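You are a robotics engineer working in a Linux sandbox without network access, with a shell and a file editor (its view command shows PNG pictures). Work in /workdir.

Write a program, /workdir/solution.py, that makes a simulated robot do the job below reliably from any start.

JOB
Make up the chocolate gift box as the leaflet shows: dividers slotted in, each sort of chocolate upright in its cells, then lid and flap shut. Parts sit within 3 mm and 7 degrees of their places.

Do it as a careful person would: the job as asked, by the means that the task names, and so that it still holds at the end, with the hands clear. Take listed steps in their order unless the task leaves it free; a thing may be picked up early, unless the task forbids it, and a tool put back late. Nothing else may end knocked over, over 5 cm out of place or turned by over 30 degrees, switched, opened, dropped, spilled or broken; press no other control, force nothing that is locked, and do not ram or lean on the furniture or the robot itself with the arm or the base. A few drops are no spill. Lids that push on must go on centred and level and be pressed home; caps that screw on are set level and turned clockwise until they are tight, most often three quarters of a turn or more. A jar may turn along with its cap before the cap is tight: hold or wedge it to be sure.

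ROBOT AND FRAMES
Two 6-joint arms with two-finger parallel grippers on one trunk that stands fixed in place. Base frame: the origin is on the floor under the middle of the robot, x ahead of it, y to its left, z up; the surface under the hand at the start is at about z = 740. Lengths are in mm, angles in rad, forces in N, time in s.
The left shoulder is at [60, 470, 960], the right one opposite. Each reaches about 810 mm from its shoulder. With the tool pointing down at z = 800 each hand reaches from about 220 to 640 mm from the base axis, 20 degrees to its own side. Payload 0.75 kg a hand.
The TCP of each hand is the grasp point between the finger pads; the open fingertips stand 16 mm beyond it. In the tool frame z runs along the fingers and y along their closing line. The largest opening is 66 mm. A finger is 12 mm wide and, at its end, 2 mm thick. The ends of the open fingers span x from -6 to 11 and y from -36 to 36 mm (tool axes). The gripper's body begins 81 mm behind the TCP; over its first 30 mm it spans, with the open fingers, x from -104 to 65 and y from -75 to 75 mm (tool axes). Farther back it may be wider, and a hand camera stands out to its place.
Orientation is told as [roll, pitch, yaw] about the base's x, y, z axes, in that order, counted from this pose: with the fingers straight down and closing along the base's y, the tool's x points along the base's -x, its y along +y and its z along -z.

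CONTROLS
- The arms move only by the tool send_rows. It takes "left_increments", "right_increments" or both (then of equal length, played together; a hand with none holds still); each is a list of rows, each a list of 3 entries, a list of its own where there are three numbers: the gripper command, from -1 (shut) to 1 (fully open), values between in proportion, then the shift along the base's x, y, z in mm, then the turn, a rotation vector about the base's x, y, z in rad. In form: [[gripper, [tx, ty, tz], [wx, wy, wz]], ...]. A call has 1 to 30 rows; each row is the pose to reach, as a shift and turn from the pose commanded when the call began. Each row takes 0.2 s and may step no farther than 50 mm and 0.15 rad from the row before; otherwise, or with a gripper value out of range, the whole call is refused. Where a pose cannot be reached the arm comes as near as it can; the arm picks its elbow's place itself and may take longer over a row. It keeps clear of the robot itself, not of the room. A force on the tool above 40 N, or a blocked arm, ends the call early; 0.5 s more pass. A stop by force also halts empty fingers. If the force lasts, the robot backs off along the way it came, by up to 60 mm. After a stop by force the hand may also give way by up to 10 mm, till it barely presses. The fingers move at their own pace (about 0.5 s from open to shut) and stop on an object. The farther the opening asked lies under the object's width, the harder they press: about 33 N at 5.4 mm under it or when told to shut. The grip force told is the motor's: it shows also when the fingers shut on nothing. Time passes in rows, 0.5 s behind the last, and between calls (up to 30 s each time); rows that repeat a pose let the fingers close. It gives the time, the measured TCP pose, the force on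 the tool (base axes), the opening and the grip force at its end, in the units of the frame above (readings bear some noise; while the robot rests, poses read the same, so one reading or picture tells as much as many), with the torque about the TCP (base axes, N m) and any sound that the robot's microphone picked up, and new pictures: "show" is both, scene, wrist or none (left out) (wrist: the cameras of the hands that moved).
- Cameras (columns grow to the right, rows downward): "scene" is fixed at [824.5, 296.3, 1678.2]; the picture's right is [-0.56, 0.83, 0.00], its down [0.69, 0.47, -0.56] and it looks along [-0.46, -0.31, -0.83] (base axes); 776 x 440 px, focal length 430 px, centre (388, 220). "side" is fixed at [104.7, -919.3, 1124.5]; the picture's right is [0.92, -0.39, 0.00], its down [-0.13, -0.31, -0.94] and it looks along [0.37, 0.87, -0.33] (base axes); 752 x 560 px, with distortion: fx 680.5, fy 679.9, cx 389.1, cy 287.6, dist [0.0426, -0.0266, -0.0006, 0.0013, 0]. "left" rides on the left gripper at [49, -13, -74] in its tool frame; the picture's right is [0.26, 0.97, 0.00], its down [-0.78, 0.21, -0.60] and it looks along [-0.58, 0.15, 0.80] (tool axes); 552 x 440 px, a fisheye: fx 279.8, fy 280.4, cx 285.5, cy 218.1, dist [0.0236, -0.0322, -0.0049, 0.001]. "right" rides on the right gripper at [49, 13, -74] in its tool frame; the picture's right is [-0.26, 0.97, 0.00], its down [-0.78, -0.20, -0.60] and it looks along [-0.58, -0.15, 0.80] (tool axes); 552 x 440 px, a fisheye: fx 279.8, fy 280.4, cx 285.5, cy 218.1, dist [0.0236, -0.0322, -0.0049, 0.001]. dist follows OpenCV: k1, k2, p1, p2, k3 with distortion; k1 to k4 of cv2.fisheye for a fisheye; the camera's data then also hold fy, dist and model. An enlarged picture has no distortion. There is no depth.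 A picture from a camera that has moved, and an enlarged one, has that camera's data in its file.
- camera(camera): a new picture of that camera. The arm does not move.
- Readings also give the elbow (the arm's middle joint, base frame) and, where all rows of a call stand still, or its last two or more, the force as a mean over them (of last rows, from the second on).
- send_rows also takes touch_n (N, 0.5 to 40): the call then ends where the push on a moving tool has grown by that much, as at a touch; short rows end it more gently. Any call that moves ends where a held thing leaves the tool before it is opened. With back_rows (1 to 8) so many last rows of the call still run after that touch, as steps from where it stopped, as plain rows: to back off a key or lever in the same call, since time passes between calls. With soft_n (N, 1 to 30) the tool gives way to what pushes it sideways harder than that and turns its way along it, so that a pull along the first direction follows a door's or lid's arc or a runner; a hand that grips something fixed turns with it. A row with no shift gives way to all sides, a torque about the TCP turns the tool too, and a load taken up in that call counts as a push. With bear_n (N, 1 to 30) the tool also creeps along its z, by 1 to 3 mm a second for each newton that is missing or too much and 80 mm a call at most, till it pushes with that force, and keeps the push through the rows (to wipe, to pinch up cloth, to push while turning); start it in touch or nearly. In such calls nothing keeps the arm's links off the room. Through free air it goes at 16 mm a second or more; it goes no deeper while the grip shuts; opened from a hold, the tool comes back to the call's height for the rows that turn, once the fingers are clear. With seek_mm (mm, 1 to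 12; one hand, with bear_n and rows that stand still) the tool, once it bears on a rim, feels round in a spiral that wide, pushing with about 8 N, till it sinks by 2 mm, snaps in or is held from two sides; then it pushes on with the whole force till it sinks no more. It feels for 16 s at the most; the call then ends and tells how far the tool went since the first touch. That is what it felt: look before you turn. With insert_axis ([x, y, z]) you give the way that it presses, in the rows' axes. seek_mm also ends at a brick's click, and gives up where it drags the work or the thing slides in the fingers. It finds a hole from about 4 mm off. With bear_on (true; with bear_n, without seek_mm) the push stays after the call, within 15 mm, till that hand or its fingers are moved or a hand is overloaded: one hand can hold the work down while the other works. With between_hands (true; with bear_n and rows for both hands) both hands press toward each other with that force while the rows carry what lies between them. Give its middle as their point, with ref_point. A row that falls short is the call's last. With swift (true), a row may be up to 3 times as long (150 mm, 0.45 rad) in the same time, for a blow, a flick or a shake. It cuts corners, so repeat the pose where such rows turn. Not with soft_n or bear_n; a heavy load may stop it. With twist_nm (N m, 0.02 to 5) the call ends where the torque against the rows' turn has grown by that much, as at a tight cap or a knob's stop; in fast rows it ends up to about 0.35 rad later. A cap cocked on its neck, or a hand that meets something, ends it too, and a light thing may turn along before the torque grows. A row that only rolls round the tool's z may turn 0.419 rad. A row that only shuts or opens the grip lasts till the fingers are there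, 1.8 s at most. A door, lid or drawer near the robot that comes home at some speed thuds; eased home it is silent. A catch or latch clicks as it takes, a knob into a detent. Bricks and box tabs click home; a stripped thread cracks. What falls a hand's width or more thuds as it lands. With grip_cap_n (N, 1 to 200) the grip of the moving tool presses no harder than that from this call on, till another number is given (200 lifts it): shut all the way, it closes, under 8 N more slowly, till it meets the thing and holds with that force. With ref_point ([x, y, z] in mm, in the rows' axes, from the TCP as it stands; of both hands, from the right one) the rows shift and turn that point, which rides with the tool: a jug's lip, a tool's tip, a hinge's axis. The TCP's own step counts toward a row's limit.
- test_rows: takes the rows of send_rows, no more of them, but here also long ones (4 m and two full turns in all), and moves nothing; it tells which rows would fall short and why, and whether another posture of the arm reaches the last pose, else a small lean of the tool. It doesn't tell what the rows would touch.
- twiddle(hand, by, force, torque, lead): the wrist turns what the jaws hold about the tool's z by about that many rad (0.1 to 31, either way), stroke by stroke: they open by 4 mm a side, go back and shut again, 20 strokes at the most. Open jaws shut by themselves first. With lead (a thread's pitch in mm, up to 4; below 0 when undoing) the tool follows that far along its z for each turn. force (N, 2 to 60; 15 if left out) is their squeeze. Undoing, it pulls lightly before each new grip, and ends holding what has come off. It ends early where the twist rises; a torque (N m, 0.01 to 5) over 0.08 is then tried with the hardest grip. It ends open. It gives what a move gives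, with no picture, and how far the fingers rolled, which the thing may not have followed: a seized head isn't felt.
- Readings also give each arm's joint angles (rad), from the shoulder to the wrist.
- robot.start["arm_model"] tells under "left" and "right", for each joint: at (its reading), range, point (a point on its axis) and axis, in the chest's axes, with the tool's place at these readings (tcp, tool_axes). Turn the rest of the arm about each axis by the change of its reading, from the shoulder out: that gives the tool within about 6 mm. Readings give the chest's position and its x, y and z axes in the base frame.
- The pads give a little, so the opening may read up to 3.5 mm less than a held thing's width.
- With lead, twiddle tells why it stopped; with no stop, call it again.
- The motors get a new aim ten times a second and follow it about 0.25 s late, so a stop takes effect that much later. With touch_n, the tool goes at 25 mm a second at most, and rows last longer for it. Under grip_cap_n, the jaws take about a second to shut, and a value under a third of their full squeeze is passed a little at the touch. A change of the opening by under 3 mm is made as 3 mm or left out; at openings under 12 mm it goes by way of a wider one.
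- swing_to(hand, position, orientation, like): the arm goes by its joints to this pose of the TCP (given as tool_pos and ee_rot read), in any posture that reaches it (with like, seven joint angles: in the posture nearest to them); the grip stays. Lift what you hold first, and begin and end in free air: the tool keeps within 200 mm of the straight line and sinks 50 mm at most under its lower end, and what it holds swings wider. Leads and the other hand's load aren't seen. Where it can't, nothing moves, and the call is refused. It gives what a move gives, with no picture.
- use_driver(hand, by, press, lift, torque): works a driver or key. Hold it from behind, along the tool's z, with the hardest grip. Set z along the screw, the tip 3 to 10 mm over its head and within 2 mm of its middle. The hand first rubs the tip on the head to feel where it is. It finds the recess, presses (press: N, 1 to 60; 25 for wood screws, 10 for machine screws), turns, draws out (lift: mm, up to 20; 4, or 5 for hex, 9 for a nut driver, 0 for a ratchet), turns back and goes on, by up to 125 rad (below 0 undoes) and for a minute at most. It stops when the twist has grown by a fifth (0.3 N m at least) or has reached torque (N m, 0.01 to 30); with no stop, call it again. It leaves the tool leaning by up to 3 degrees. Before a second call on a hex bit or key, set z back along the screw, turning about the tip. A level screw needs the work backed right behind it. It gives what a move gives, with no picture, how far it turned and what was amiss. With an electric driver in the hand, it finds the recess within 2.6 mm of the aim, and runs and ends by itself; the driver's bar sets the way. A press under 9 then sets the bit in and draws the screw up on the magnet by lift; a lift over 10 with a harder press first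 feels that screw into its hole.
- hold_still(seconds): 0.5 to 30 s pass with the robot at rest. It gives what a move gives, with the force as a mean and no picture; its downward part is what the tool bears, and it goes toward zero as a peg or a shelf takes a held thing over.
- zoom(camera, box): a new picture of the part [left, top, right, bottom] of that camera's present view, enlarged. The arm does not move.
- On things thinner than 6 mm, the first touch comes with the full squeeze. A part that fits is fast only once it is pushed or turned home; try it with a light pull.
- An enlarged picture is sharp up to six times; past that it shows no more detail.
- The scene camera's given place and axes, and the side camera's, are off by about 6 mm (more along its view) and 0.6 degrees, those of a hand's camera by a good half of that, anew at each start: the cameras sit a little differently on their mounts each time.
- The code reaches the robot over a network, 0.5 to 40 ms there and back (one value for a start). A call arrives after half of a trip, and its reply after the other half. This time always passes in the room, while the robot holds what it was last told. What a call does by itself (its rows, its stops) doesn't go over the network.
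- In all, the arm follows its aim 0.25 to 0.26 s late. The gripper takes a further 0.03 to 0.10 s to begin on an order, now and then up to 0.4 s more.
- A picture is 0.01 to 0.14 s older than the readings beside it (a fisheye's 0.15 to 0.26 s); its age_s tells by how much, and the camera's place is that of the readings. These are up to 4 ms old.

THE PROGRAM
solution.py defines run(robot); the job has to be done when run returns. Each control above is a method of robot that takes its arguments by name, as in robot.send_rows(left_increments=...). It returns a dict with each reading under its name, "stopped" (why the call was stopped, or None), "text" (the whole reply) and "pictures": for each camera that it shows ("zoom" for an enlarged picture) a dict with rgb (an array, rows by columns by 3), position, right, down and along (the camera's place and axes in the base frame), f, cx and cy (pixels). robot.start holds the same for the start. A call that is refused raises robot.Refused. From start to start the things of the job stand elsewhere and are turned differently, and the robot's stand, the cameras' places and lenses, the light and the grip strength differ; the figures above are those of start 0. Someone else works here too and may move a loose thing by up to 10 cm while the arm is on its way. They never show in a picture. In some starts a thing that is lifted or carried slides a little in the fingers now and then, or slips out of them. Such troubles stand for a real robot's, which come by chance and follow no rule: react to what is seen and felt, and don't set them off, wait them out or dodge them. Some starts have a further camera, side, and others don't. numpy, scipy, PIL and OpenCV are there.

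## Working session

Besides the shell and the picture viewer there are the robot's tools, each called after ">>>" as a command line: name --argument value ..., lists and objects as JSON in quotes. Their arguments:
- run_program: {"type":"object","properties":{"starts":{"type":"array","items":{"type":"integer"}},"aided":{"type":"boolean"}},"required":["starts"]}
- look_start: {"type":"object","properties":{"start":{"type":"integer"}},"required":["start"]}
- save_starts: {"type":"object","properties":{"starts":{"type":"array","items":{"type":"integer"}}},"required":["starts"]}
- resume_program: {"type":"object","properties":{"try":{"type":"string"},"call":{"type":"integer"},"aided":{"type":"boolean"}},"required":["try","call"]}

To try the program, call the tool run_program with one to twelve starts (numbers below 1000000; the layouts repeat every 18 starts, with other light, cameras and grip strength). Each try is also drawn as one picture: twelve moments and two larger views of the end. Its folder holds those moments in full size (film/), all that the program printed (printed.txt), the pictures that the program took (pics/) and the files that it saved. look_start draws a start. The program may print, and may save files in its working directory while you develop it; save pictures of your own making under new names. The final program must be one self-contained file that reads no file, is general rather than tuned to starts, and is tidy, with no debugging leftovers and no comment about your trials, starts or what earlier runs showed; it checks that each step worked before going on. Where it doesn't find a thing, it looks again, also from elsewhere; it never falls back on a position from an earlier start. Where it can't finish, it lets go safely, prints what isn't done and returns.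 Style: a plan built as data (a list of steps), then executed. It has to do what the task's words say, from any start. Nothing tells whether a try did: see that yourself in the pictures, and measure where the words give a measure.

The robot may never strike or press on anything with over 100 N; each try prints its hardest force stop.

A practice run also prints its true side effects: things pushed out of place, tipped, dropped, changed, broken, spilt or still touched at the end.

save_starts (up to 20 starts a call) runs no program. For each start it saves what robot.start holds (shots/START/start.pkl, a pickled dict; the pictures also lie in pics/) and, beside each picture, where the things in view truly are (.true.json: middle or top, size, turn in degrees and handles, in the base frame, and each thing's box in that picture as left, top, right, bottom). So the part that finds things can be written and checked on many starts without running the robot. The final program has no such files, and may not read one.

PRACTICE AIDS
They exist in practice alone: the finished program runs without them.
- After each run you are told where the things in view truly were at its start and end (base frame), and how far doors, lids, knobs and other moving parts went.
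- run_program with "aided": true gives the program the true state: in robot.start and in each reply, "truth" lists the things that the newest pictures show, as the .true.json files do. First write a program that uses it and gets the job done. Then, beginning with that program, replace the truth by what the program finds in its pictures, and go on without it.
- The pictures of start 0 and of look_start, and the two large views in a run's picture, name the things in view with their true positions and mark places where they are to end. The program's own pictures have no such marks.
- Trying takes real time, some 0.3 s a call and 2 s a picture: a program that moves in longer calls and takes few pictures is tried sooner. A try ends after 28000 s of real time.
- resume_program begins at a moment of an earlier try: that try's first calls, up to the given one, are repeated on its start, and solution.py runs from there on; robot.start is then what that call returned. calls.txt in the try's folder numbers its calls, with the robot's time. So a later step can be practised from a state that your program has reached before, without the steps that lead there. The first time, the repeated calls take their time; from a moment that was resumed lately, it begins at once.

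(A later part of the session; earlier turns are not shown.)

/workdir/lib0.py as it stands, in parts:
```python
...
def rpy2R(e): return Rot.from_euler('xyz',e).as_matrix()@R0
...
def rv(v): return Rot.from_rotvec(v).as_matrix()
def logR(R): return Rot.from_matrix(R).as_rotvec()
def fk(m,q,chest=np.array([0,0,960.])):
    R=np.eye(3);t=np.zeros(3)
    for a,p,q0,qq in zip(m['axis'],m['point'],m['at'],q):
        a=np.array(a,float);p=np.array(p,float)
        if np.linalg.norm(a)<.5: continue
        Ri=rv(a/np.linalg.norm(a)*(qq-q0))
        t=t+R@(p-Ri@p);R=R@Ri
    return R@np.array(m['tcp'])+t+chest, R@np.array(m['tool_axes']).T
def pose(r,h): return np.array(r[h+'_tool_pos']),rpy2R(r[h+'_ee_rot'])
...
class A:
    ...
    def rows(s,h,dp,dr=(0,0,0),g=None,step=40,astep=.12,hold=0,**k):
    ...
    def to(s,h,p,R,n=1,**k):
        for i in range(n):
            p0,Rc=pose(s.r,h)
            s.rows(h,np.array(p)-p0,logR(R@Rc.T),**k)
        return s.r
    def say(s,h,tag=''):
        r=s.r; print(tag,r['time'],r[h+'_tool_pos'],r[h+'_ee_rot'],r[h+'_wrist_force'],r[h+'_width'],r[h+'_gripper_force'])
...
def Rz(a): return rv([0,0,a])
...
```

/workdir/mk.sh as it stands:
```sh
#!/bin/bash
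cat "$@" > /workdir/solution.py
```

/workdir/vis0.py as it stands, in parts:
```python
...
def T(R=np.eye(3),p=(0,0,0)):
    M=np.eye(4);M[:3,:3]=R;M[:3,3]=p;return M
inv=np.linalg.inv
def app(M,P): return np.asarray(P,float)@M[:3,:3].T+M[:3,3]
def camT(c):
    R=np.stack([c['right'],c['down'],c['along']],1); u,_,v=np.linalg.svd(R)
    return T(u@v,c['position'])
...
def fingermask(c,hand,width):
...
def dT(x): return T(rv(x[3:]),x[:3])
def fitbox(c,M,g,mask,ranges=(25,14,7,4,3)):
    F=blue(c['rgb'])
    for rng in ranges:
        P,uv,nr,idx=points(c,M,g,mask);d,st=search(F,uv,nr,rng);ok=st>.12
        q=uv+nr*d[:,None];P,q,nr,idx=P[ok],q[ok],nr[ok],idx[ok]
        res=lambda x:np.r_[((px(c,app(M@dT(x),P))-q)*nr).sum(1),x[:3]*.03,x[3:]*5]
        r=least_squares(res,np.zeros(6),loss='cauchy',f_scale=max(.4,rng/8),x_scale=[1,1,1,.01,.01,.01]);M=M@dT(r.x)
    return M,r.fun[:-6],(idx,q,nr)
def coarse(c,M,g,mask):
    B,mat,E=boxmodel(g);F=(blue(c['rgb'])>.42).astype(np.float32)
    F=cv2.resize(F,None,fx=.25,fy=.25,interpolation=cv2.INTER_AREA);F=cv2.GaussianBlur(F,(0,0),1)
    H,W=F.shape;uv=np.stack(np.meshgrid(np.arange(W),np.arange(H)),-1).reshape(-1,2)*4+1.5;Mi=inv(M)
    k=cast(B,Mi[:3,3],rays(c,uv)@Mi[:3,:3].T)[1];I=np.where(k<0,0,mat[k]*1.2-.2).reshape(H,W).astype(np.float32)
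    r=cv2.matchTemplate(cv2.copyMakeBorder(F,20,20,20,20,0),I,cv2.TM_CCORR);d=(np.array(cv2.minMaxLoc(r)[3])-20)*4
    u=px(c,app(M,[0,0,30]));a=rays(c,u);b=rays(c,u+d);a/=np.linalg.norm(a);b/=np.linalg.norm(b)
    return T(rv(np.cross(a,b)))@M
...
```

View /workdir/v/a.png

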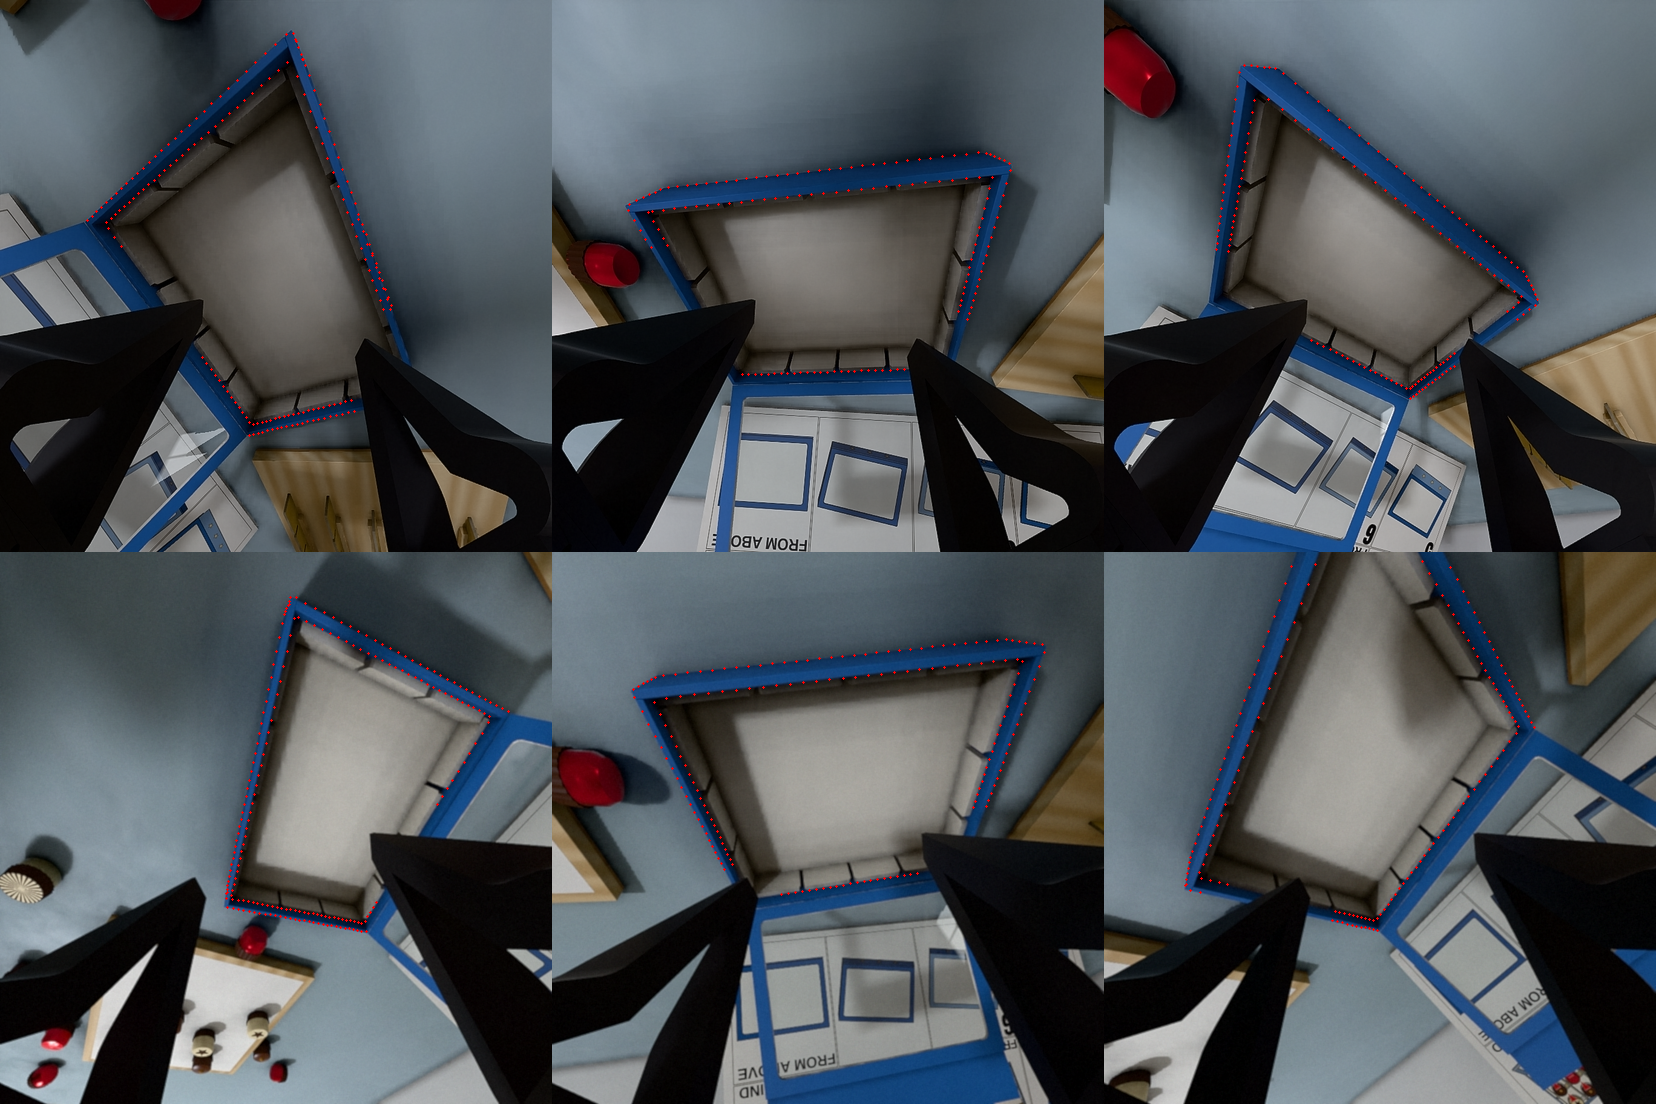

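```bash
cd /workdir; cat > t2.py <<'EOF'
from vis0 import *
import pickle
np.set_printoptions(precision=2,suppress=True,linewidth=170)
S=pickle.load(open('kin0.pkl','rb'));m0=pickle.load(open('shots/0/start.pkl','rb'))['arm_model']
J=[0,1,3,4,5,6]
def ik(m,q,p,R):
    q=np.array(q,float)
    def f(x):
        qq=q.copy();qq[J]+=x;pp,RR=fk(m,qq);return np.r_[pp-p,100*logR(RR@R.T)]
    return least_squares(f,np.zeros(6)).x
for hand in('left','right'):
    m=m0[hand];s=[x for x in S if x[0]==hand]
    Q=np.array([x[1][hand+'_joint angles'] for x in s]);dq=np.sign(np.diff(np.vstack([Q[:1],Q]),axis=0))[:,J]
    X=inv(T(pose(s[0][1],hand)[1],pose(s[0][1],hand)[0]))@s[0][3];print(X)
    for mode in (0,1):
        def res(x):
            o=[]
            for k,(h,r,C,C0) in enumerate(s):
                q=Q[k].copy();q[J]+=x[6:12]+mode*x[12:18]*dq[k];p,R=fk(m,q);Cm=T(R,p)@X@dT(x[:6])
                E=(Cm@inv(X))@inv(C@inv(X));pt=(C@inv(X))[:3,3]
                o.append(np.r_[app(E,pt)-pt,np.degrees(logR(E[:3,:3]))*2])
            return np.r_[np.concatenate(o),x[:3]/4,x[3:6]/.007,x[6:]/.03]
        r=least_squares(res,np.zeros(18),x_scale='jac');o=r.fun[:-18].reshape(-1,6)/[1,1,1,2,2,2]
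        print(hand,mode,r.x[:3],np.degrees(r.x[3:6]),'off',np.degrees(r.x[6:12]),'bl',np.degrees(r.x[12:]),'rms',o.std(0))
    for k,(h,rr,C,C0) in enumerate(s):
        Tt=C@inv(X@dT(r.x[:6]));print(np.degrees(ik(m,Q[k],Tt[:3,3],Tt[:3,:3])),dq[k].astype(int),np.array(rr[hand+'_wrist_force']))
EOF
python3 t2.py
```

```text
[[  0.26  -0.78  -0.58  49.23]
 [  0.97   0.21   0.15 -13.11]
 [  0.    -0.6    0.8  -74.34]
 [  0.     0.     0.     1.  ]]
left 0 [ 1.9  -4.99 -3.29] [0.61 0.33 0.28] off [-0.76 -0.16 -0.52  1.12  1.84 -0.89] bl [0. 0. 0. 0. 0. 0.] rms [1.53 1.74 1.5  0.51 0.41 0.72]
left 1 [ 2.03 -4.17 -4.74] [0.53 0.32 0.27] off [-0.8   0.04 -0.58  1.18  1.71 -0.83] bl [-0.12 -0.06 -0.11 -0.06 -0.17 -0.62] rms [1.42 1.5  1.6  0.44 0.43 0.37]
[-1.01  0.11 -0.86  1.68  2.19 -1.49] [0 0 0 0 0 0] [  9.6 -12.1  -2.8]
[-1.05 -0.04 -0.6   1.58  1.76 -0.25] [-1 -1 -1 -1  1 -1] [ 5.8 -6.9 -1.8]
[-0.73 -0.47  0.33  1.03  1.17 -2.04] [-1  1 -1  1 -1  1] [-9.2 12.6 -0.8]
[-1.04  0.12 -0.73  1.74  2.13 -1.41] [ 1 -1  1 -1 -1  1] [ 8.6 -9.9 -2.6]
[-0.66  0.81 -2.01  0.9   2.58 -0.83] [ 1  1 -1 -1  1  1] [-12.1  14.7  -3. ]
[-0.87  0.25 -1.42  1.07  2.71 -0.15] [ 1 -1  1 -1 -1 -1] [ 10.6 -12.8  -3.1]
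[ 0.08  1.31 -1.99 -0.12  2.35  0.19] [-1 -1  1  1 -1 -1] [ 8.9 -9.4  0.3]
[-0.98 -0.37 -0.11  1.46  1.26 -1.89] [ 1  1 -1 -1  1  1] [-8.5 12.4 -0.8]
[-0.63  0.19 -0.9   0.58  1.73  0.37] [-1 -1  1  1 -1 -1] [ 8.6 -9.9 -1.3]
[-1.21 -0.29 -0.13  2.4   2.04 -1.76] [ 1  0  1 -1 -1  1] [ 3.4 -4.3  1.3]
[-0.93 -0.33 -0.11  1.31  1.3  -2.02] [ 1  1 -1 -1  1  1] [-8.8 12.2  0. ]
[-0.83  0.56 -1.37  1.21  2.45 -1.58] [-1 -1  1  1 -1  1] [  7.4 -10.2  -2.6]
[-0.48 -0.39  0.58  0.75  0.57 -0.94] [-1  1 -1  1  1  1] [-8.2  9.1  0. ]
[-0.73 -0.53  0.58  1.09  1.   -0.09] [ 0  1 -1  1  1 -1] [-10.9  12.   -1. ]
[-1.59  0.3  -1.1   2.36  1.16 -0.85] [ 1 -1  1 -1  1 -1] [ 10.8 -13.3  -0.9]
[-0.34  0.28 -1.42  0.53  2.56 -1.08] [-1 -1  1  1 -1  1] [ 4.1 -4.4  1.1]
[[ -0.26  -0.77  -0.58  48.33]
 [  0.97  -0.21  -0.15  13.05]
 [ -0.    -0.6    0.8  -73.39]
 [  0.     0.     0.     1.  ]]
right 0 [0.76 0.28 1.44] [ 0.27 -0.13  0.  ] off [-0.75  0.32 -0.8   1.46  1.63  1.6 ] bl [0. 0. 0. 0. 0. 0.] rms [1.12 1.87 1.04 0.45 0.49 0.72]
right 1 [0.86 0.12 1.92] [ 0.24 -0.09  0.03] off [-0.74  0.23 -0.71  1.47  1.67  1.49] bl [-0.08  0.04 -0.05 -0.1  -0.04 -0.61] rms [0.89 1.83 0.85 0.45 0.51 0.41]
[-1.2  -0.36 -0.31  2.18  2.74 -0.02] [0 0 0 0 0 0] [ -7.6 -12.   -0.1]
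[-0.61 -0.02 -0.16  1.14  1.28  3.02] [-1  1 -1  1  1 -1] [-10.3 -13.6  -0.1]
[-0.48  2.42 -4.87  0.65  3.36  0.76] [ 1  1 -1 -1  1  1] [-4.7 -7.2 -0.6]
[-0.08  0.81 -1.77  0.56  2.18  2.28] [-1  1 -1  1 -1 -1] [ 0.3 -0.5 -0.5]
[-0.79  1.19 -2.62  1.59  3.2   2.32] [ 1 -1  1 -1 -1 -1] [ 9.1 12.9 -0.8]
[-0.74  0.31 -0.95  1.64  1.98  2.04] [-1  1 -1  1 -1 -1] [ -9.8 -10.5   0.1]
[-0.81 -0.17  0.18  1.21  1.03  2.2 ] [ 0  1 -1  1  1 -1] [ -9.8 -13.1   0.3]
[-0.44  0.71 -1.62  0.7   2.22  1.88] [-1 -1  1  1 -1  1] [10.2 11.9 -1.8]
[-0.69  0.35 -1.12  1.27  2.05  1.97] [ 1 -1  1  1 -1 -1] [ 3.   3.1 -1.7]
[-1.02  1.08 -3.11  2.92  4.51  0.03] [ 1 -1  1 -1 -1  1] [ 7.8 10.6 -3.1]
[-0.84 -0.88  1.85  1.93 -0.82  0.85] [-1  1 -1 -1  1  1] [ -8.6 -11.7  -0.9]
[-0.76  0.25 -0.6   1.46  1.65  1.48] [ 1  1  1  1 -1 -1] [-1.1 -2.3  0.2]
[-0.63  0.57 -1.62  1.71  2.38  0.39] [-1 -1  1 -1 -1  1] [ 7.2 10.4 -1.8]
[-0.72  0.26 -0.62  1.24  1.46  2.14] [-1  1 -1  1  1 -1] [-13.  -13.9  -1.2]
[-1.01 -0.08 -0.02  2.23  0.79  0.45] [ 1 -1  1 -1 -1  1] [ 6.9  8.6 -2.8]
[-1.    0.16 -0.76  1.74  1.92  2.18] [ 1 -1  0 -1 -1 -1] [ 7.7 11.  -2.3]
```

```bash
cd /workdir
cat > e4.py <<'EOF'
def run(robot):
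    a=A(robot); S=robot.start['pictures']; D=[]
    def snap(h,tag,box=(110,0,450,300)):
        z=robot.zoom(camera=h,box=list(box)); D.append((h,tag,{k:v for k,v in a.r.items() if k!='pictures'},z['pictures']['zoom']))
    a.to('right',[350,-400,1000],rpy2R([0,0,0]),n=1)
    h='left'
    a.to(h,[430,40,900],rpy2R([0,-0.1,-1.2]))
    a.to(h,[455,10,830],rpy2R([0,-0.1,-1.4]),n=2); snap(h,'s'); snap(h,'s')
    a.r=robot.hold_still(seconds=2); snap(h,'hold')
    rad=np.array([.65,-.76,0]); tan=np.array([.76,.65,0])
    for nm,v,w in (('tan',tan*1.,[0,0,0]),('rad',rad*1.,[0,0,0]),('z',np.array([0,0,1.]),[0,0,0]),('yaw',np.zeros(3),[0,0,.007])):
        for sg in [1]*6+[-1]*7:
            a.rows(h,sg*v,sg*np.array(w),hold=1); snap(h,nm+'+-'[sg<0])
    for k in range(2):
        a.rows(h,[0,0,15],step=5,hold=1); snap(h,'up')
        a.rows(h,[0,0,-15],step=5,hold=1); snap(h,'down')
    pickle.dump((D,a.log),open('log.pkl','wb'))
EOF
./mk.sh lib0.py e4.py
```

```text
(no output)
```

>>> run_program --starts '[0]'

```text
start 0: the program ran to its end; ended at 62 s after 120 calls; force stops 0; side effects: none; picture: runs/008_start0/film.png
truly, at the start (base frame, mm): chocolate gift box middle [475.0, 34.0, 757.0], turned -80.0 degrees; long divider middle [532.0, 323.0, 766.0], turned -93.0 degrees; long divider middle [491.0, 326.0, 766.0], turned -93.0 degrees; short divider middle [449.0, 328.0, 766.0], turned -93.0 degrees; short divider middle [407.0, 330.0, 766.0], turned -93.0 degrees; short divider middle [365.0, 332.0, 766.0], turned -93.0 degrees; foiled chocolate middle [636.0, -387.0, 753.0], turned -88.0 degrees; star chocolate middle [476.0, -288.0, 767.0], turned 47.0 degrees; nut chocolate middle [491.0, -343.0, 767.0], turned 0.0 degrees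; star chocolate middle [287.0, -111.0, 752.0], turned 23.0 degrees; nut chocolate middle [426.0, -252.0, 767.0], turned -105.0 degrees; foiled chocolate middle [310.0, -347.0, 753.0], turned 58.0 degrees; foiled chocolate middle [296.0, -467.0, 753.0], turned 146.0 degrees; nut chocolate middle [575.0, -321.0, 752.0], turned 78.0 degrees; star chocolate middle [382.0, -315.0, 767.0], turned 129.0 degrees; nut chocolate middle [278.0, -242.0, 752.0], turned -123.0 degrees
truly, at the end (base frame, mm): chocolate gift box middle [475.0, 34.0, 757.0], turned -80.0 degrees; long divider middle [532.0, 323.0, 766.0], turned -93.0 degrees; long divider middle [491.0, 326.0, 766.0], turned -93.0 degrees; short divider middle [449.0, 328.0, 766.0], turned -93.0 degrees; short divider middle [407.0, 330.0, 766.0], turned -93.0 degrees; short divider middle [365.0, 332.0, 766.0], turned -93.0 degrees; foiled chocolate middle [636.0, -387.0, 753.0], turned -88.0 degrees; star chocolate middle [476.0, -288.0, 767.0], turned 47.0 degrees; nut chocolate middle [491.0, -343.0, 767.0], turned 0.0 degrees; star chocolate middle [287.0, -111.0, 752.0], turned 23.0 degrees; nut chocolate middle [426.0, -252.0, 767.0], turned -105.0 degrees; foiled chocolate middle [310.0, -347.0, 753.0], turned 58.0 degrees; foiled chocolate middle [296.0, -467.0, 753.0], turned 146.0 degrees; nut chocolate middle [575.0, -321.0, 752.0], turned 78.0 degrees; star chocolate middle [382.0, -315.0, 767.0], turned 129.0 degrees; nut chocolate middle [278.0, -242.0, 752.0], turned -123.0 degrees
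```

```bash
cd /workdir; cat > t3.py <<'EOF'
from vis0 import *
import pickle,sys
np.set_printoptions(precision=1,suppress=True,linewidth=170,floatmode='fixed')
D,log=pickle.load(open(sys.argv[1]+'/log.pkl','rb'))
g=np.array([87,66.8,34.1,3.4,26.1,3.5]);WB=T(Rz(np.radians(-80)),[475,34,740])
Bs=np.array([[.76,.65,0],[.65,-.76,0],[0,0,1]]);first=None
for h,tag,r,c in D:
    m=fingermask(c,h,66);M=coarse(c,inv(camT(c))@WB,g,m);M,res,obs=fitbox(c,M,g,m,(20,10,5,3,3))
    C=WB@inv(M);C0=camT(c);p,R=pose(r,h);Tt=C@inv(C0)@T(R,p)
    if first is None: first=(Tt,p,R)
    print(f'{tag:5s}','read',Bs@(p-first[1]),Bs@np.degrees(logR(R@first[2].T)),'true',Bs@(Tt[:3,3]-first[0][:3,3]),Bs@np.degrees(logR(Tt[:3,:3]@first[0][:3,:3].T)),'F',(Bs@r[h+'_wrist_force']).round())
EOF
python3 t3.py runs/008_start0 | tr -s ' '
```

```text
s read [0.0 0.0 0.0] [0.0 0.0 0.0] true [0.0 0.0 0.0] [0.0 0.0 0.0] F [ -0.0 -18.0 -0.0]
s read [0.0 0.0 0.0] [0.0 0.0 0.0] true [ 0.0 0.0 -0.0] [ 0.0 -0.0 0.0] F [ -0.0 -18.0 -0.0]
hold read [0.0 0.3 0.2] [-0.1 0.1 -0.0] true [0.1 0.3 0.1] [-0.1 0.1 -0.0] F [ -0.0 -15.0 0.0]
tan+ read [0.5 1.6 0.7] [-0.4 0.1 -0.0] true [0.2 0.2 0.5] [ 0.0 -0.0 -0.1] F [0.0 1.0 1.0]
tan+ read [ 0.8 2.8 -0.2] [-0.8 0.3 0.0] true [ 0.8 2.8 -0.5] [-0.7 0.3 0.0] F [ 1.0 10.0 2.0]
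tan+ read [ 0.7 1.5 -2.9] [-0.5 0.2 -0.0] true [ 0.7 1.4 -3.2] [-0.4 0.2 0.1] F [-0.0 13.0 1.0]
tan+ read [ 0.8 1.4 -3.0] [-0.4 0.3 -0.1] true [ 0.9 1.4 -3.4] [-0.3 0.2 -0.1] F [-0.0 8.0 -0.0]
tan+ read [ 1.0 1.3 -3.0] [-0.4 0.3 -0.0] true [ 1.0 1.3 -3.5] [-0.4 0.3 0.0] F [-1.0 7.0 -0.0]
tan+ read [ 3.3 1.4 -3.1] [-0.4 0.3 -0.0] true [ 3.2 1.2 -3.4] [-0.3 0.2 0.0] F [ 1.0 13.0 1.0]
tan- read [ 3.5 0.7 -4.7] [-0.3 0.3 -0.0] true [ 3.7 0.6 -5.2] [-0.4 0.2 0.0] F [ 0.0 14.0 0.0]
tan- read [ 3.5 0.6 -4.8] [-0.3 0.3 -0.0] true [ 3.7 0.6 -5.2] [-0.4 0.2 0.0] F [ 1.0 10.0 0.0]
tan- read [ 3.5 0.8 -5.0] [-0.3 0.3 -0.0] true [ 3.6 0.8 -5.3] [-0.3 0.2 0.0] F [ 0.0 15.0 0.0]
tan- read [ 3.2 -0.3 -5.0] [-0.0 0.3 -0.0] true [ 3.1 0.1 -5.1] [0.0 0.2 0.0] F [ -0.0 -13.0 -2.0]
tan- read [ 3.3 0.6 -5.6] [-0.3 0.3 -0.1] true [ 3.2 0.6 -5.9] [-0.3 0.3 -0.0] F [ 2.0 15.0 0.0]
tan- read [ 2.7 -0.3 -7.2] [-0.0 0.3 -0.0] true [ 2.8 -0.4 -7.3] [-0.0 0.3 0.0] F [ 1.0 17.0 1.0]
tan- read [ 1.7 -0.3 -7.4] [-0.0 0.3 -0.0] true [ 1.9 -0.0 -7.6] [0.0 0.2 0.0] F [ 1.0 14.0 -1.0]
rad+ read [ 1.7 -1.5 -6.7] [ 0.3 0.3 -0.0] true [ 1.7 -1.5 -6.9] [ 0.3 0.3 -0.0] F [ -1.0 -13.0 -2.0]
rad+ read [1.3 1.7 0.7] [-0.4 0.4 -0.0] true [1.4 1.7 0.6] [-0.4 0.3 0.0] F [ -0.0 -21.0 0.0]
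rad+ read [1.5 2.9 0.4] [-0.4 0.3 -0.0] true [1.7 2.6 0.2] [-0.4 0.3 -0.0] F [ -0.0 -20.0 -0.0]
rad+ read [1.4 3.9 0.5] [-0.4 0.4 -0.0] true [ 1.7 3.9 -0.0] [-0.4 0.3 -0.1] F [ -0.0 -19.0 0.0]
rad+ read [1.4 4.8 0.6] [-0.4 0.3 -0.0] true [1.5 4.7 0.4] [-0.3 0.3 -0.1] F [ 0.0 -20.0 0.0]
rad+ read [1.4 5.6 0.5] [-0.4 0.3 -0.0] true [1.5 5.6 0.2] [-0.3 0.3 -0.1] F [ -0.0 -20.0 -0.0]
rad- read [ 1.3 6.2 -1.5] [-0.5 0.3 -0.0] true [ 1.3 6.1 -1.7] [-0.5 0.3 -0.0] F [ 1.0 11.0 1.0]
rad- read [ 1.1 5.4 -3.8] [-0.4 0.3 -0.1] true [ 1.2 5.2 -4.1] [-0.4 0.2 -0.1] F [ 1.0 13.0 0.0]
rad- read [ 1.3 3.4 -10.4] [0.2 0.2 0.0] true [ 1.2 3.4 -10.4] [ 0.3 0.2 -0.0] F [ 0.0 20.0 -2.0]
rad- read [ 1.0 0.7 -12.9] [0.4 0.3 0.1] true [ 0.9 0.8 -12.9] [0.4 0.3 0.1] F [ 2.0 22.0 -3.0]
rad- read [ 0.9 -0.1 -12.7] [0.4 0.3 0.1] true [ 0.9 -0.2 -12.9] [0.5 0.3 0.2] F [ 1.0 22.0 -2.0]
rad- read [ 0.8 -1.2 -13.0] [0.5 0.3 0.1] true [ 0.9 -1.0 -13.1] [0.6 0.3 0.2] F [ 1.0 21.0 -3.0]
rad- read [ 0.7 -2.4 -11.6] [0.4 0.3 0.1] true [ 1.0 -2.5 -11.6] [0.5 0.3 0.2] F [ 1.0 22.0 -2.0]
z+ read [ 0.7 -2.5 -11.4] [0.4 0.3 0.1] true [ 0.9 -2.5 -11.6] [0.5 0.3 0.2] F [-0.0 17.0 -3.0]
z+ read [ 0.6 -2.9 -11.3] [0.6 0.2 0.1] true [ 0.8 -3.0 -11.3] [0.6 0.2 0.2] F [ 2.0 14.0 -3.0]
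z+ read [ 0.7 -2.8 -9.6] [0.4 0.3 0.1] true [ 0.7 -2.9 -9.9] [0.5 0.3 0.2] F [ 1.0 17.0 -2.0]
z+ read [ 0.6 -3.3 -9.4] [0.6 0.2 0.1] true [ 0.7 -3.3 -9.6] [0.6 0.2 0.2] F [ 0.0 14.0 -4.0]
z+ read [ 0.6 -4.6 -9.3] [0.9 0.3 0.1] true [ 0.9 -4.5 -9.6] [0.8 0.3 0.1] F [ 0.0 -3.0 -4.0]
z+ read [ 0.5 -4.8 -8.9] [1.0 0.3 0.1] true [ 0.7 -4.7 -9.1] [1.0 0.2 0.2] F [ 0.0 1.0 -4.0]
z- read [ 0.5 -3.5 -6.3] [ 0.7 0.4 -0.0] true [ 0.5 -3.5 -6.4] [0.7 0.3 0.1] F [ 0.0 -4.0 -3.0]
z- read [ 0.4 -1.8 -5.8] [0.3 0.3 0.0] true [ 0.5 -1.7 -6.1] [0.3 0.3 0.1] F [ 1.0 20.0 -2.0]
z- read [ 0.5 -2.2 -7.1] [0.3 0.3 0.1] true [ 0.5 -2.5 -7.3] [0.2 0.2 0.2] F [ 1.0 21.0 -2.0]
z- read [ 0.4 -2.5 -7.0] [0.4 0.4 0.0] true [ 0.3 -2.6 -7.2] [0.3 0.3 0.1] F [-0.0 5.0 -3.0]
z- read [ 0.4 -2.2 -6.9] [0.3 0.3 0.0] true [ 0.2 -2.3 -7.1] [0.3 0.3 0.1] F [ 0.0 14.0 -1.0]
z- read [ 0.4 -1.8 -6.7] [0.2 0.4 0.0] true [ 0.4 -2.0 -6.9] [0.2 0.3 0.1] F [ 0.0 9.0 -1.0]
z- read [ 0.2 -1.6 -8.1] [0.1 0.3 0.1] true [ 0.2 -1.6 -8.4] [0.1 0.3 0.2] F [-0.0 12.0 -2.0]
yaw+ read [ 0.2 -1.6 -8.1] [0.1 0.3 0.0] true [ 0.2 -1.5 -8.5] [0.1 0.3 0.1] F [ 1.0 11.0 -1.0]
yaw+ read [ 0.8 -2.1 -8.1] [0.1 0.5 0.6] true [ 0.8 -2.1 -8.3] [0.2 0.5 0.6] F [ 1.0 8.0 -1.0]
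yaw+ read [ 0.7 -2.0 -8.0] [0.1 0.5 0.6] true [ 0.8 -2.1 -8.3] [0.2 0.5 0.6] F [ 1.0 7.0 -2.0]
yaw+ read [ 0.8 -3.0 -6.6] [0.4 0.5 0.9] true [ 0.8 -3.1 -6.7] [0.4 0.5 1.0] F [-1.0 -6.0 -1.0]
yaw+ read [ 0.9 -2.1 -8.1] [0.3 0.5 1.6] true [ 0.2 -2.1 -8.5] [0.4 0.4 1.5] F [ 1.0 7.0 -2.0]
yaw+ read [ 0.7 -1.5 -10.1] [0.1 0.4 2.0] true [ 0.4 -1.7 -10.5] [0.2 0.5 2.1] F [ 1.0 19.0 -2.0]
yaw- read [ 0.2 -4.1 -10.1] [0.6 0.3 1.9] true [ -0.0 -4.2 -10.3] [0.7 0.3 2.0] F [-1.0 -6.0 -2.0]
yaw- read [ 0.5 -2.6 -6.0] [0.5 0.4 2.0] true [ 0.3 -2.8 -6.3] [0.5 0.4 2.0] F [-0.0 -8.0 -1.0]
yaw- read [ 0.5 -1.4 -8.3] [0.0 0.5 1.4] true [ 0.3 -1.5 -8.5] [0.1 0.6 1.4] F [ 0.0 16.0 -1.0]
yaw- read [-0.0 -3.2 -8.2] [0.4 0.4 0.6] true [ 0.3 -3.3 -8.4] [0.3 0.3 0.7] F [-0.0 -7.0 -2.0]
yaw- read [-0.0 -3.0 -8.0] [0.4 0.4 0.6] true [ 0.2 -3.1 -8.2] [0.3 0.3 0.7] F [-0.0 -4.0 -3.0]
yaw- read [-0.0 -2.9 -7.8] [0.4 0.4 0.1] true [ 0.5 -3.0 -8.0] [0.3 0.3 0.2] F [-0.0 -3.0 -2.0]
yaw- read [ 0.0 -2.6 -7.7] [0.4 0.4 0.0] true [ 0.4 -2.7 -8.0] [0.3 0.3 0.1] F [-0.0 -3.0 -1.0]
up read [-0.4 -3.9 2.1] [ 0.8 0.5 -0.1] true [-0.1 -3.9 1.9] [ 0.7 0.4 -0.0] F [ 1.0 -7.0 -4.0]
down read [-0.9 -0.5 -4.3] [-0.3 0.3 -0.3] true [-0.6 -0.3 -4.7] [-0.3 0.3 -0.2] F [-0.0 14.0 -1.0]
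up read [-1.0 -2.4 4.9] [ 0.4 0.3 -0.5] true [-0.9 -2.4 4.5] [ 0.3 0.3 -0.5] F [ -1.0 -10.0 -2.0]
down read [-0.9 0.8 -1.9] [-0.6 0.2 -0.3] true [-0.7 0.9 -2.2] [-0.6 0.3 -0.2] F [ 1.0 11.0 1.0]
```

```bash
cd /workdir; cat >> lib0.py <<'EOF'
L1=np.hypot(300,60);OFF=np.arctan2(60,300);L2=299.6;L3=199.6
def ikk(h,p,R,flip=False):
    sg=1 if h=='left' else -1
    w=np.array(p)-L3*R[:,2]-[60,470*sg,960]
    az=np.arctan2(w[1],w[0]);r=np.hypot(w[0],w[1]);d=np.hypot(r,w[2])
    c=(L1**2+d*d-L2**2)/(2*L1*d);e=(d*d-L1**2-L2**2)/(2*L1*L2)
    a=np.arctan2(r,w[2])-np.arccos(np.clip(c,-1,1));b=np.arccos(np.clip(e,-1,1))
    F=rv([0,0,az])@rv([0,a+b-np.pi/2,0]);M=F.T@R@np.array([[0,0,1],[0,1,0],[-1,0,0.]]).T
    p5=np.arccos(np.clip(M[0,0],-1,1));r4=np.arctan2(M[1,0],-M[2,0]);r6=np.arctan2(M[0,1],M[0,2])
    return np.array([-sg*az,a-OFF,b+OFF,-sg*r4,p5,-sg*r6])
EOF
cat > t4.py <<'EOF'
from lib0 import *
import sys
np.set_printoptions(precision=0,suppress=True,linewidth=170,floatmode='fixed')
D,log=pickle.load(open(sys.argv[1]+'/log.pkl','rb'))
s=pickle.load(open('shots/0/start.pkl','rb'));p,R=pose(s,'left');R=rpy2R([0,0,0]);prev=None
for k,(h,dp,dr,r) in enumerate(log):
    if h!='left':continue
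    p=p+dp;R=rv(dr)@R;qc=ikk(h,p,R);q=ikk(h,*pose(r,h))
    if prev is None: print(q*1000,np.array(r['left_joint angles'])*1000)
    if prev is not None and k<48: print(r['time'],'dcmd',np.round((qc-prev[0])*1000,1).tolist(),'dq',(q-prev[1])*1000,'q-cmd',(q-qc)*1000)
    prev=(qc,q)
EOF
python3 t4.py runs/008_start0 | tr -s ' ' | tr -d '.,' | sed 's/dcmd/dcmd(0.1mrad)/' | head -50
```

```text
[ 842 764 930 54 1383 -360] [ 841 764 0 930 54 1384 -361]
55 dcmd(0.1mrad) [-00 2965 -3334 57 184 -2065] dq [ -1 301 -338 8 21 -207] q-cmd [ 1 6 -7 -4 34 7]
62 dcmd(0.1mrad) [31 -68 83 -85 -56 34] dq [-1 0 -1 1 -1 -4] q-cmd [ -3 13 -16 6 39 -0]
98 dcmd(0.1mrad) [-17 02 -03 02 03 -17] dq [-0 2 -5 -1 -3 -1] q-cmd [ -1 15 -21 5 35 1]
107 dcmd(0.1mrad) [-17 02 -04 02 03 -17] dq [ 1 -0 4 -3 -10 1] q-cmd [ 1 14 -16 2 25 3]
116 dcmd(0.1mrad) [-17 02 -04 02 03 -17] dq [-0 1 8 1 -3 -1] q-cmd [ 2 14 -8 3 22 4]
126 dcmd(0.1mrad) [-17 02 -04 02 03 -17] dq [ 0 2 -3 -1 3 -2] q-cmd [ 4 16 -11 2 25 4]
135 dcmd(0.1mrad) [-17 02 -04 02 03 -17] dq [-0 -0 1 -0 -0 2] q-cmd [ 5 15 -10 1 24 8]
144 dcmd(0.1mrad) [-17 02 -05 02 03 -17] dq [-4 1 -1 0 1 -4] q-cmd [ 3 16 -11 1 24 5]
153 dcmd(0.1mrad) [17 -02 05 -02 -03 17] dq [-0 -3 11 -0 -7 -1] q-cmd [ 1 14 -1 1 18 3]
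163 dcmd(0.1mrad) [17 -02 04 -02 -03 17] dq [-0 -1 1 0 -1 -0] q-cmd [-0 13 -0 1 17 1]
172 dcmd(0.1mrad) [17 -02 04 -02 -03 17] dq [-0 1 -2 -0 1 0] q-cmd [-2 15 -2 2 18 -0]
181 dcmd(0.1mrad) [17 -02 04 -02 -03 17] dq [ 0 -1 1 0 5 0] q-cmd [-4 14 -2 2 23 -2]
191 dcmd(0.1mrad) [17 -02 04 -02 -03 17] dq [ 0 1 1 -1 -5 -1] q-cmd [-5 15 -2 1 18 -4]
200 dcmd(0.1mrad) [17 -02 03 -02 -03 17] dq [ 1 1 4 1 -0 1] q-cmd [-6 16 2 2 18 -5]
209 dcmd(0.1mrad) [17 -02 03 -02 -02 17] dq [ 2 0 1 -0 -1 2] q-cmd [-6 17 2 2 17 -5]
218 dcmd(0.1mrad) [00 83 -164 -01 81 05] dq [ 0 -2 1 -1 6 1] q-cmd [-6 6 20 2 15 -5]
228 dcmd(0.1mrad) [00 87 -172 -01 85 05] dq [ 1 0 -25 -1 12 2] q-cmd [-5 -2 12 1 19 -3]
237 dcmd(0.1mrad) [00 91 -180 -01 89 05] dq [ -1 13 -24 2 13 -0] q-cmd [-6 1 6 3 22 -4]
246 dcmd(0.1mrad) [00 95 -189 -01 93 06] dq [ 1 7 -15 -2 6 1] q-cmd [-5 -1 10 1 19 -3]
256 dcmd(0.1mrad) [00 101 -200 -01 99 06] dq [ -1 11 -22 2 12 -0] q-cmd [-6 0 8 3 22 -4]
265 dcmd(0.1mrad) [00 107 -213 -01 106 06] dq [ 0 8 -16 -0 8 1] q-cmd [-6 -2 13 3 19 -4]
274 dcmd(0.1mrad) [-00 -107 213 01 -106 -06] dq [ 1 2 3 -1 -8 0] q-cmd [-5 10 -5 2 22 -3]
284 dcmd(0.1mrad) [-00 -101 200 01 -99 -06] dq [-0 -1 9 1 -6 -2] q-cmd [ -5 20 -16 3 26 -4]
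293 dcmd(0.1mrad) [-00 -95 189 01 -93 -06] dq [-0 3 16 -0 -9 1] q-cmd [ -5 32 -19 2 26 -3]
302 dcmd(0.1mrad) [-00 -91 180 01 -89 -05] dq [ 1 -16 39 -0 -19 1] q-cmd [-5 26 2 2 16 -1]
311 dcmd(0.1mrad) [-00 -87 172 01 -85 -05] dq [ 0 -8 14 0 -7 -0] q-cmd [-5 27 -1 2 18 -1]
321 dcmd(0.1mrad) [-00 -83 164 01 -81 -05] dq [ 1 -6 12 -1 -5 0] q-cmd [-4 29 -5 1 21 0]
330 dcmd(0.1mrad) [-00 -80 158 01 -78 -05] dq [ -0 -14 23 1 -11 -1] q-cmd [-4 24 2 2 18 -0]
339 dcmd(0.1mrad) [00 -08 -19 -00 26 02] dq [ 0 -1 1 -0 -0 0] q-cmd [-4 24 4 2 16 -0]
349 dcmd(0.1mrad) [00 -07 -19 -00 26 02] dq [-0 -0 0 1 2 -1] q-cmd [-5 24 7 3 15 -1]
358 dcmd(0.1mrad) [00 -07 -19 -00 27 02] dq [ 0 -4 2 -1 -0 1] q-cmd [-4 21 11 2 12 -1]
367 dcmd(0.1mrad) [00 -07 -20 -00 27 02] dq [-0 -1 1 1 2 -0] q-cmd [-4 20 14 3 11 -1]
376 dcmd(0.1mrad) [00 -07 -20 -00 27 02] dq [ 1 -1 2 -2 5 1] q-cmd [-4 20 18 1 13 -0]
386 dcmd(0.1mrad) [00 -07 -20 -00 27 02] dq [-0 1 -3 1 4 1] q-cmd [-4 21 17 2 14 0]
395 dcmd(0.1mrad) [00 07 20 00 -27 -02] dq [ 1 1 -10 -2 5 -2] q-cmd [-3 21 5 -0 22 -1]
404 dcmd(0.1mrad) [00 07 20 00 -27 -02] dq [-0 1 -4 1 -5 -0] q-cmd [-3 22 -1 1 20 -1]
414 dcmd(0.1mrad) [00 07 20 00 -27 -02] dq [-0 -2 9 -0 -7 1] q-cmd [-4 19 7 1 15 1]
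423 dcmd(0.1mrad) [00 07 19 00 -27 -02] dq [ 0 0 -1 -1 3 -1] q-cmd [-3 18 3 0 21 -1]
432 dcmd(0.1mrad) [00 07 19 00 -26 -02] dq [-0 0 -0 1 -1 -0] q-cmd [-4 18 1 1 22 -1]
441 dcmd(0.1mrad) [00 08 19 00 -26 -02] dq [ 0 -0 0 -1 -2 1] q-cmd [-3 17 -1 -0 23 -0]
451 dcmd(0.1mrad) [00 08 18 00 -26 -02] dq [-0 -0 6 1 -7 1] q-cmd [-3 16 3 1 19 1]
460 dcmd(0.1mrad) [03 -06 12 -09 -10 74] dq [-0 0 -0 0 0 -2] q-cmd [-3 16 1 2 20 -8]
469 dcmd(0.1mrad) [03 -06 12 -09 -10 74] dq [ 1 -3 5 -5 -2 11] q-cmd [-3 14 6 -2 19 -5]
479 dcmd(0.1mrad) [03 -06 11 -09 -10 74] dq [ 0 0 -1 -0 1 0] q-cmd [ -3 15 3 -1 20 -12]
488 dcmd(0.1mrad) [03 -06 11 -09 -09 74] dq [-0 -3 1 0 6 7] q-cmd [ -4 13 2 -0 27 -13]
497 dcmd(0.1mrad) [03 -06 11 -09 -09 74] dq [ 0 5 -5 -1 -2 13] q-cmd [-4 18 -3 -0 26 -8]
```

```bash
cd /workdir
cat > e5.py <<'EOF'
def run(robot):
    a=A(robot); D=[]
    a.to('right',[350,-400,1000],rpy2R([0,0,0]),n=1)
    h='left'
    def rec(tag): D.append((tag,len(a.log)))
    P=np.array([400,80,930.]);R=rpy2R([0,0,-.8])
    a.r=robot.swing_to(hand=h,position=[330,250,900],orientation=[0,0,-.5]); a.say(h)
    rec('s')
    az=np.arctan2(250-470,330-60); rad=np.array([np.cos(az),np.sin(az),0]); tan=np.array([-np.sin(az),np.cos(az),0])
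    a.rows(h,[0,0,-60],step=10,hold=2); rec('dn')
    for i in range(6): a.rows(h,[0,0,0],hold=2); rec('still')
    for nm,v,w in (('tan',tan*.5,[0,0,0]),('rad',rad*.5,[0,0,0]),('z',np.array([0,0,1.]),[0,0,0]),('yaw',np.zeros(3),[0,0,.003])):
        for sg in [1]*14+[-1]*28+[1]*14:
            a.rows(h,sg*v,sg*np.array(w)); rec(nm+'+-'[sg<0])
    for k in range(6):
        a.rows(h,[0,0,25],step=10); rec('up')
        a.rows(h,[0,0,-25],step=5,hold=1); rec('down')
    for k in range(20):
        a.rows(h,[0,0,-1.5]); rec('down')
    pickle.dump((D,a.log),open('log.pkl','wb'))
EOF
./mk.sh lib0.py e5.py
```

```text
(no output)
```

>>> run_program --starts '[0]'

```text
start 0: the program ran to its end; ended at 204 s after 265 calls; force stops 0; side effects: none; picture: runs/009_start0/film.png
truly, at the start (base frame, mm): chocolate gift box middle [475.0, 34.0, 757.0], turned -80.0 degrees; long divider middle [532.0, 323.0, 766.0], turned -93.0 degrees; long divider middle [491.0, 326.0, 766.0], turned -93.0 degrees; short divider middle [449.0, 328.0, 766.0], turned -93.0 degrees; short divider middle [407.0, 330.0, 766.0], turned -93.0 degrees; short divider middle [365.0, 332.0, 766.0], turned -93.0 degrees; foiled chocolate middle [636.0, -387.0, 753.0], turned -88.0 degrees; star chocolate middle [476.0, -288.0, 767.0], turned 47.0 degrees; nut chocolate middle [491.0, -343.0, 767.0], turned 0.0 degrees; star chocolate middle [287.0, -111.0, 752.0], turned 23.0 degrees; nut chocolate middle [426.0, -252.0, 767.0], turned -105.0 degrees; foiled chocolate middle [310.0, -347.0, 753.0], turned 58.0 degrees; foiled chocolate middle [296.0, -467.0, 753.0], turned 146.0 degrees; nut chocolate middle [575.0, -321.0, 752.0], turned 78.0 degrees; star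 chocolate middle [382.0, -315.0, 767.0], turned 129.0 degrees; nut chocolate middle [278.0, -242.0, 752.0], turned -123.0 degrees
truly, at the end (base frame, mm): chocolate gift box middle [475.0, 34.0, 757.0], turned -80.0 degrees; long divider middle [532.0, 323.0, 766.0], turned -93.0 degrees; long divider middle [491.0, 326.0, 766.0], turned -93.0 degrees; short divider middle [449.0, 328.0, 766.0], turned -93.0 degrees; short divider middle [407.0, 330.0, 766.0], turned -93.0 degrees; short divider middle [365.0, 332.0, 766.0], turned -93.0 degrees; foiled chocolate middle [636.0, -387.0, 753.0], turned -88.0 degrees; star chocolate middle [476.0, -288.0, 767.0], turned 47.0 degrees; nut chocolate middle [491.0, -343.0, 767.0], turned 0.0 degrees; star chocolate middle [287.0, -111.0, 752.0], turned 23.0 degrees; nut chocolate middle [426.0, -252.0, 767.0], turned -105.0 degrees; foiled chocolate middle [310.0, -347.0, 753.0], turned 58.0 degrees; foiled chocolate middle [296.0, -467.0, 753.0], turned 146.0 degrees; nut chocolate middle [575.0, -321.0, 752.0], turned 78.0 degrees; star chocolate middle [382.0, -315.0, 767.0], turned 129.0 degrees; nut chocolate middle [278.0, -242.0, 752.0], turned -123.0 degrees
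 3.4 [327.6, 249.3, 892.5] [0.007, 0.024, -0.494] [5.8, -6.3, -0.7] 66.1 0.0
```

```bash
cd /workdir; python3 -c "import matplotlib; print(matplotlib.__version__)"; cat > t5.py <<'EOF'
from lib0 import *
import sys
D,log=pickle.load(open(sys.argv[1]+'/log.pkl','rb'))
p=np.array([330,250,900.]);R=rpy2R([0,0,-.5]);QC=[];Q=[];PC=[];PP=[]
az=np.arctan2(250-470,330-60);Bs=np.array([[-np.sin(az),np.cos(az),0],[np.cos(az),np.sin(az),0],[0,0,1]])
for k,(h,dp,dr,r) in enumerate(log):
    if h!='left':continue
    p=p+dp;R=rv(dr)@R;QC.append(ikk(h,p,R));Q.append(ikk(h,*pose(r,h)));PC.append(Bs@p);PP.append(Bs@pose(r,h)[0])
QC,Q,PC,PP=map(np.array,(QC,Q,PC,PP))
def plot(series,names,out,H=150,W=1500):
    im=np.full((H*len(series),W,3),255,np.uint8)
    for i,(ss,nm) in enumerate(zip(series,names)):
        lo=min(s.min() for s in ss);hi=max(s.max() for s in ss)
        for s,c in zip(ss,((255,0,0),(0,0,255),(0,150,0))):
            pts=np.stack([np.arange(len(s))*(W-1)/len(s),i*H+H-5-(s-lo)/(hi-lo)*(H-10)],1).astype(np.int32);cv2.polylines(im,[pts],False,c,1,cv2.LINE_AA)
        cv2.putText(im,f'{nm} {lo:.1f}..{hi:.1f}',(5,i*H+15),0,.5,(0,0,0),1);cv2.line(im,(0,i*H),(W,i*H),(0,0,0))
    cv2.imwrite(out,im)
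plot([[(QC[:,j]-QC[0,j])*1000,(Q[:,j]-QC[0,j])*1000] for j in range(6)]+[[PC[:,j]-PC[0,j],PP[:,j]-PC[0,j]] for j in range(3)],['waist','shoulder','elbow','roll4','pitch','roll6','tan','rad','z'],'v/a.png',H=130)
EOF
python3 t5.py runs/009_start0
```

```text
Traceback (most recent call last):
  File "<string>", line 1, in <module>
    import matplotlib; print(matplotlib.__version__)
    ^^^^^^^^^^^^^^^^^
ModuleNotFoundError: No module named 'matplotlib'
```

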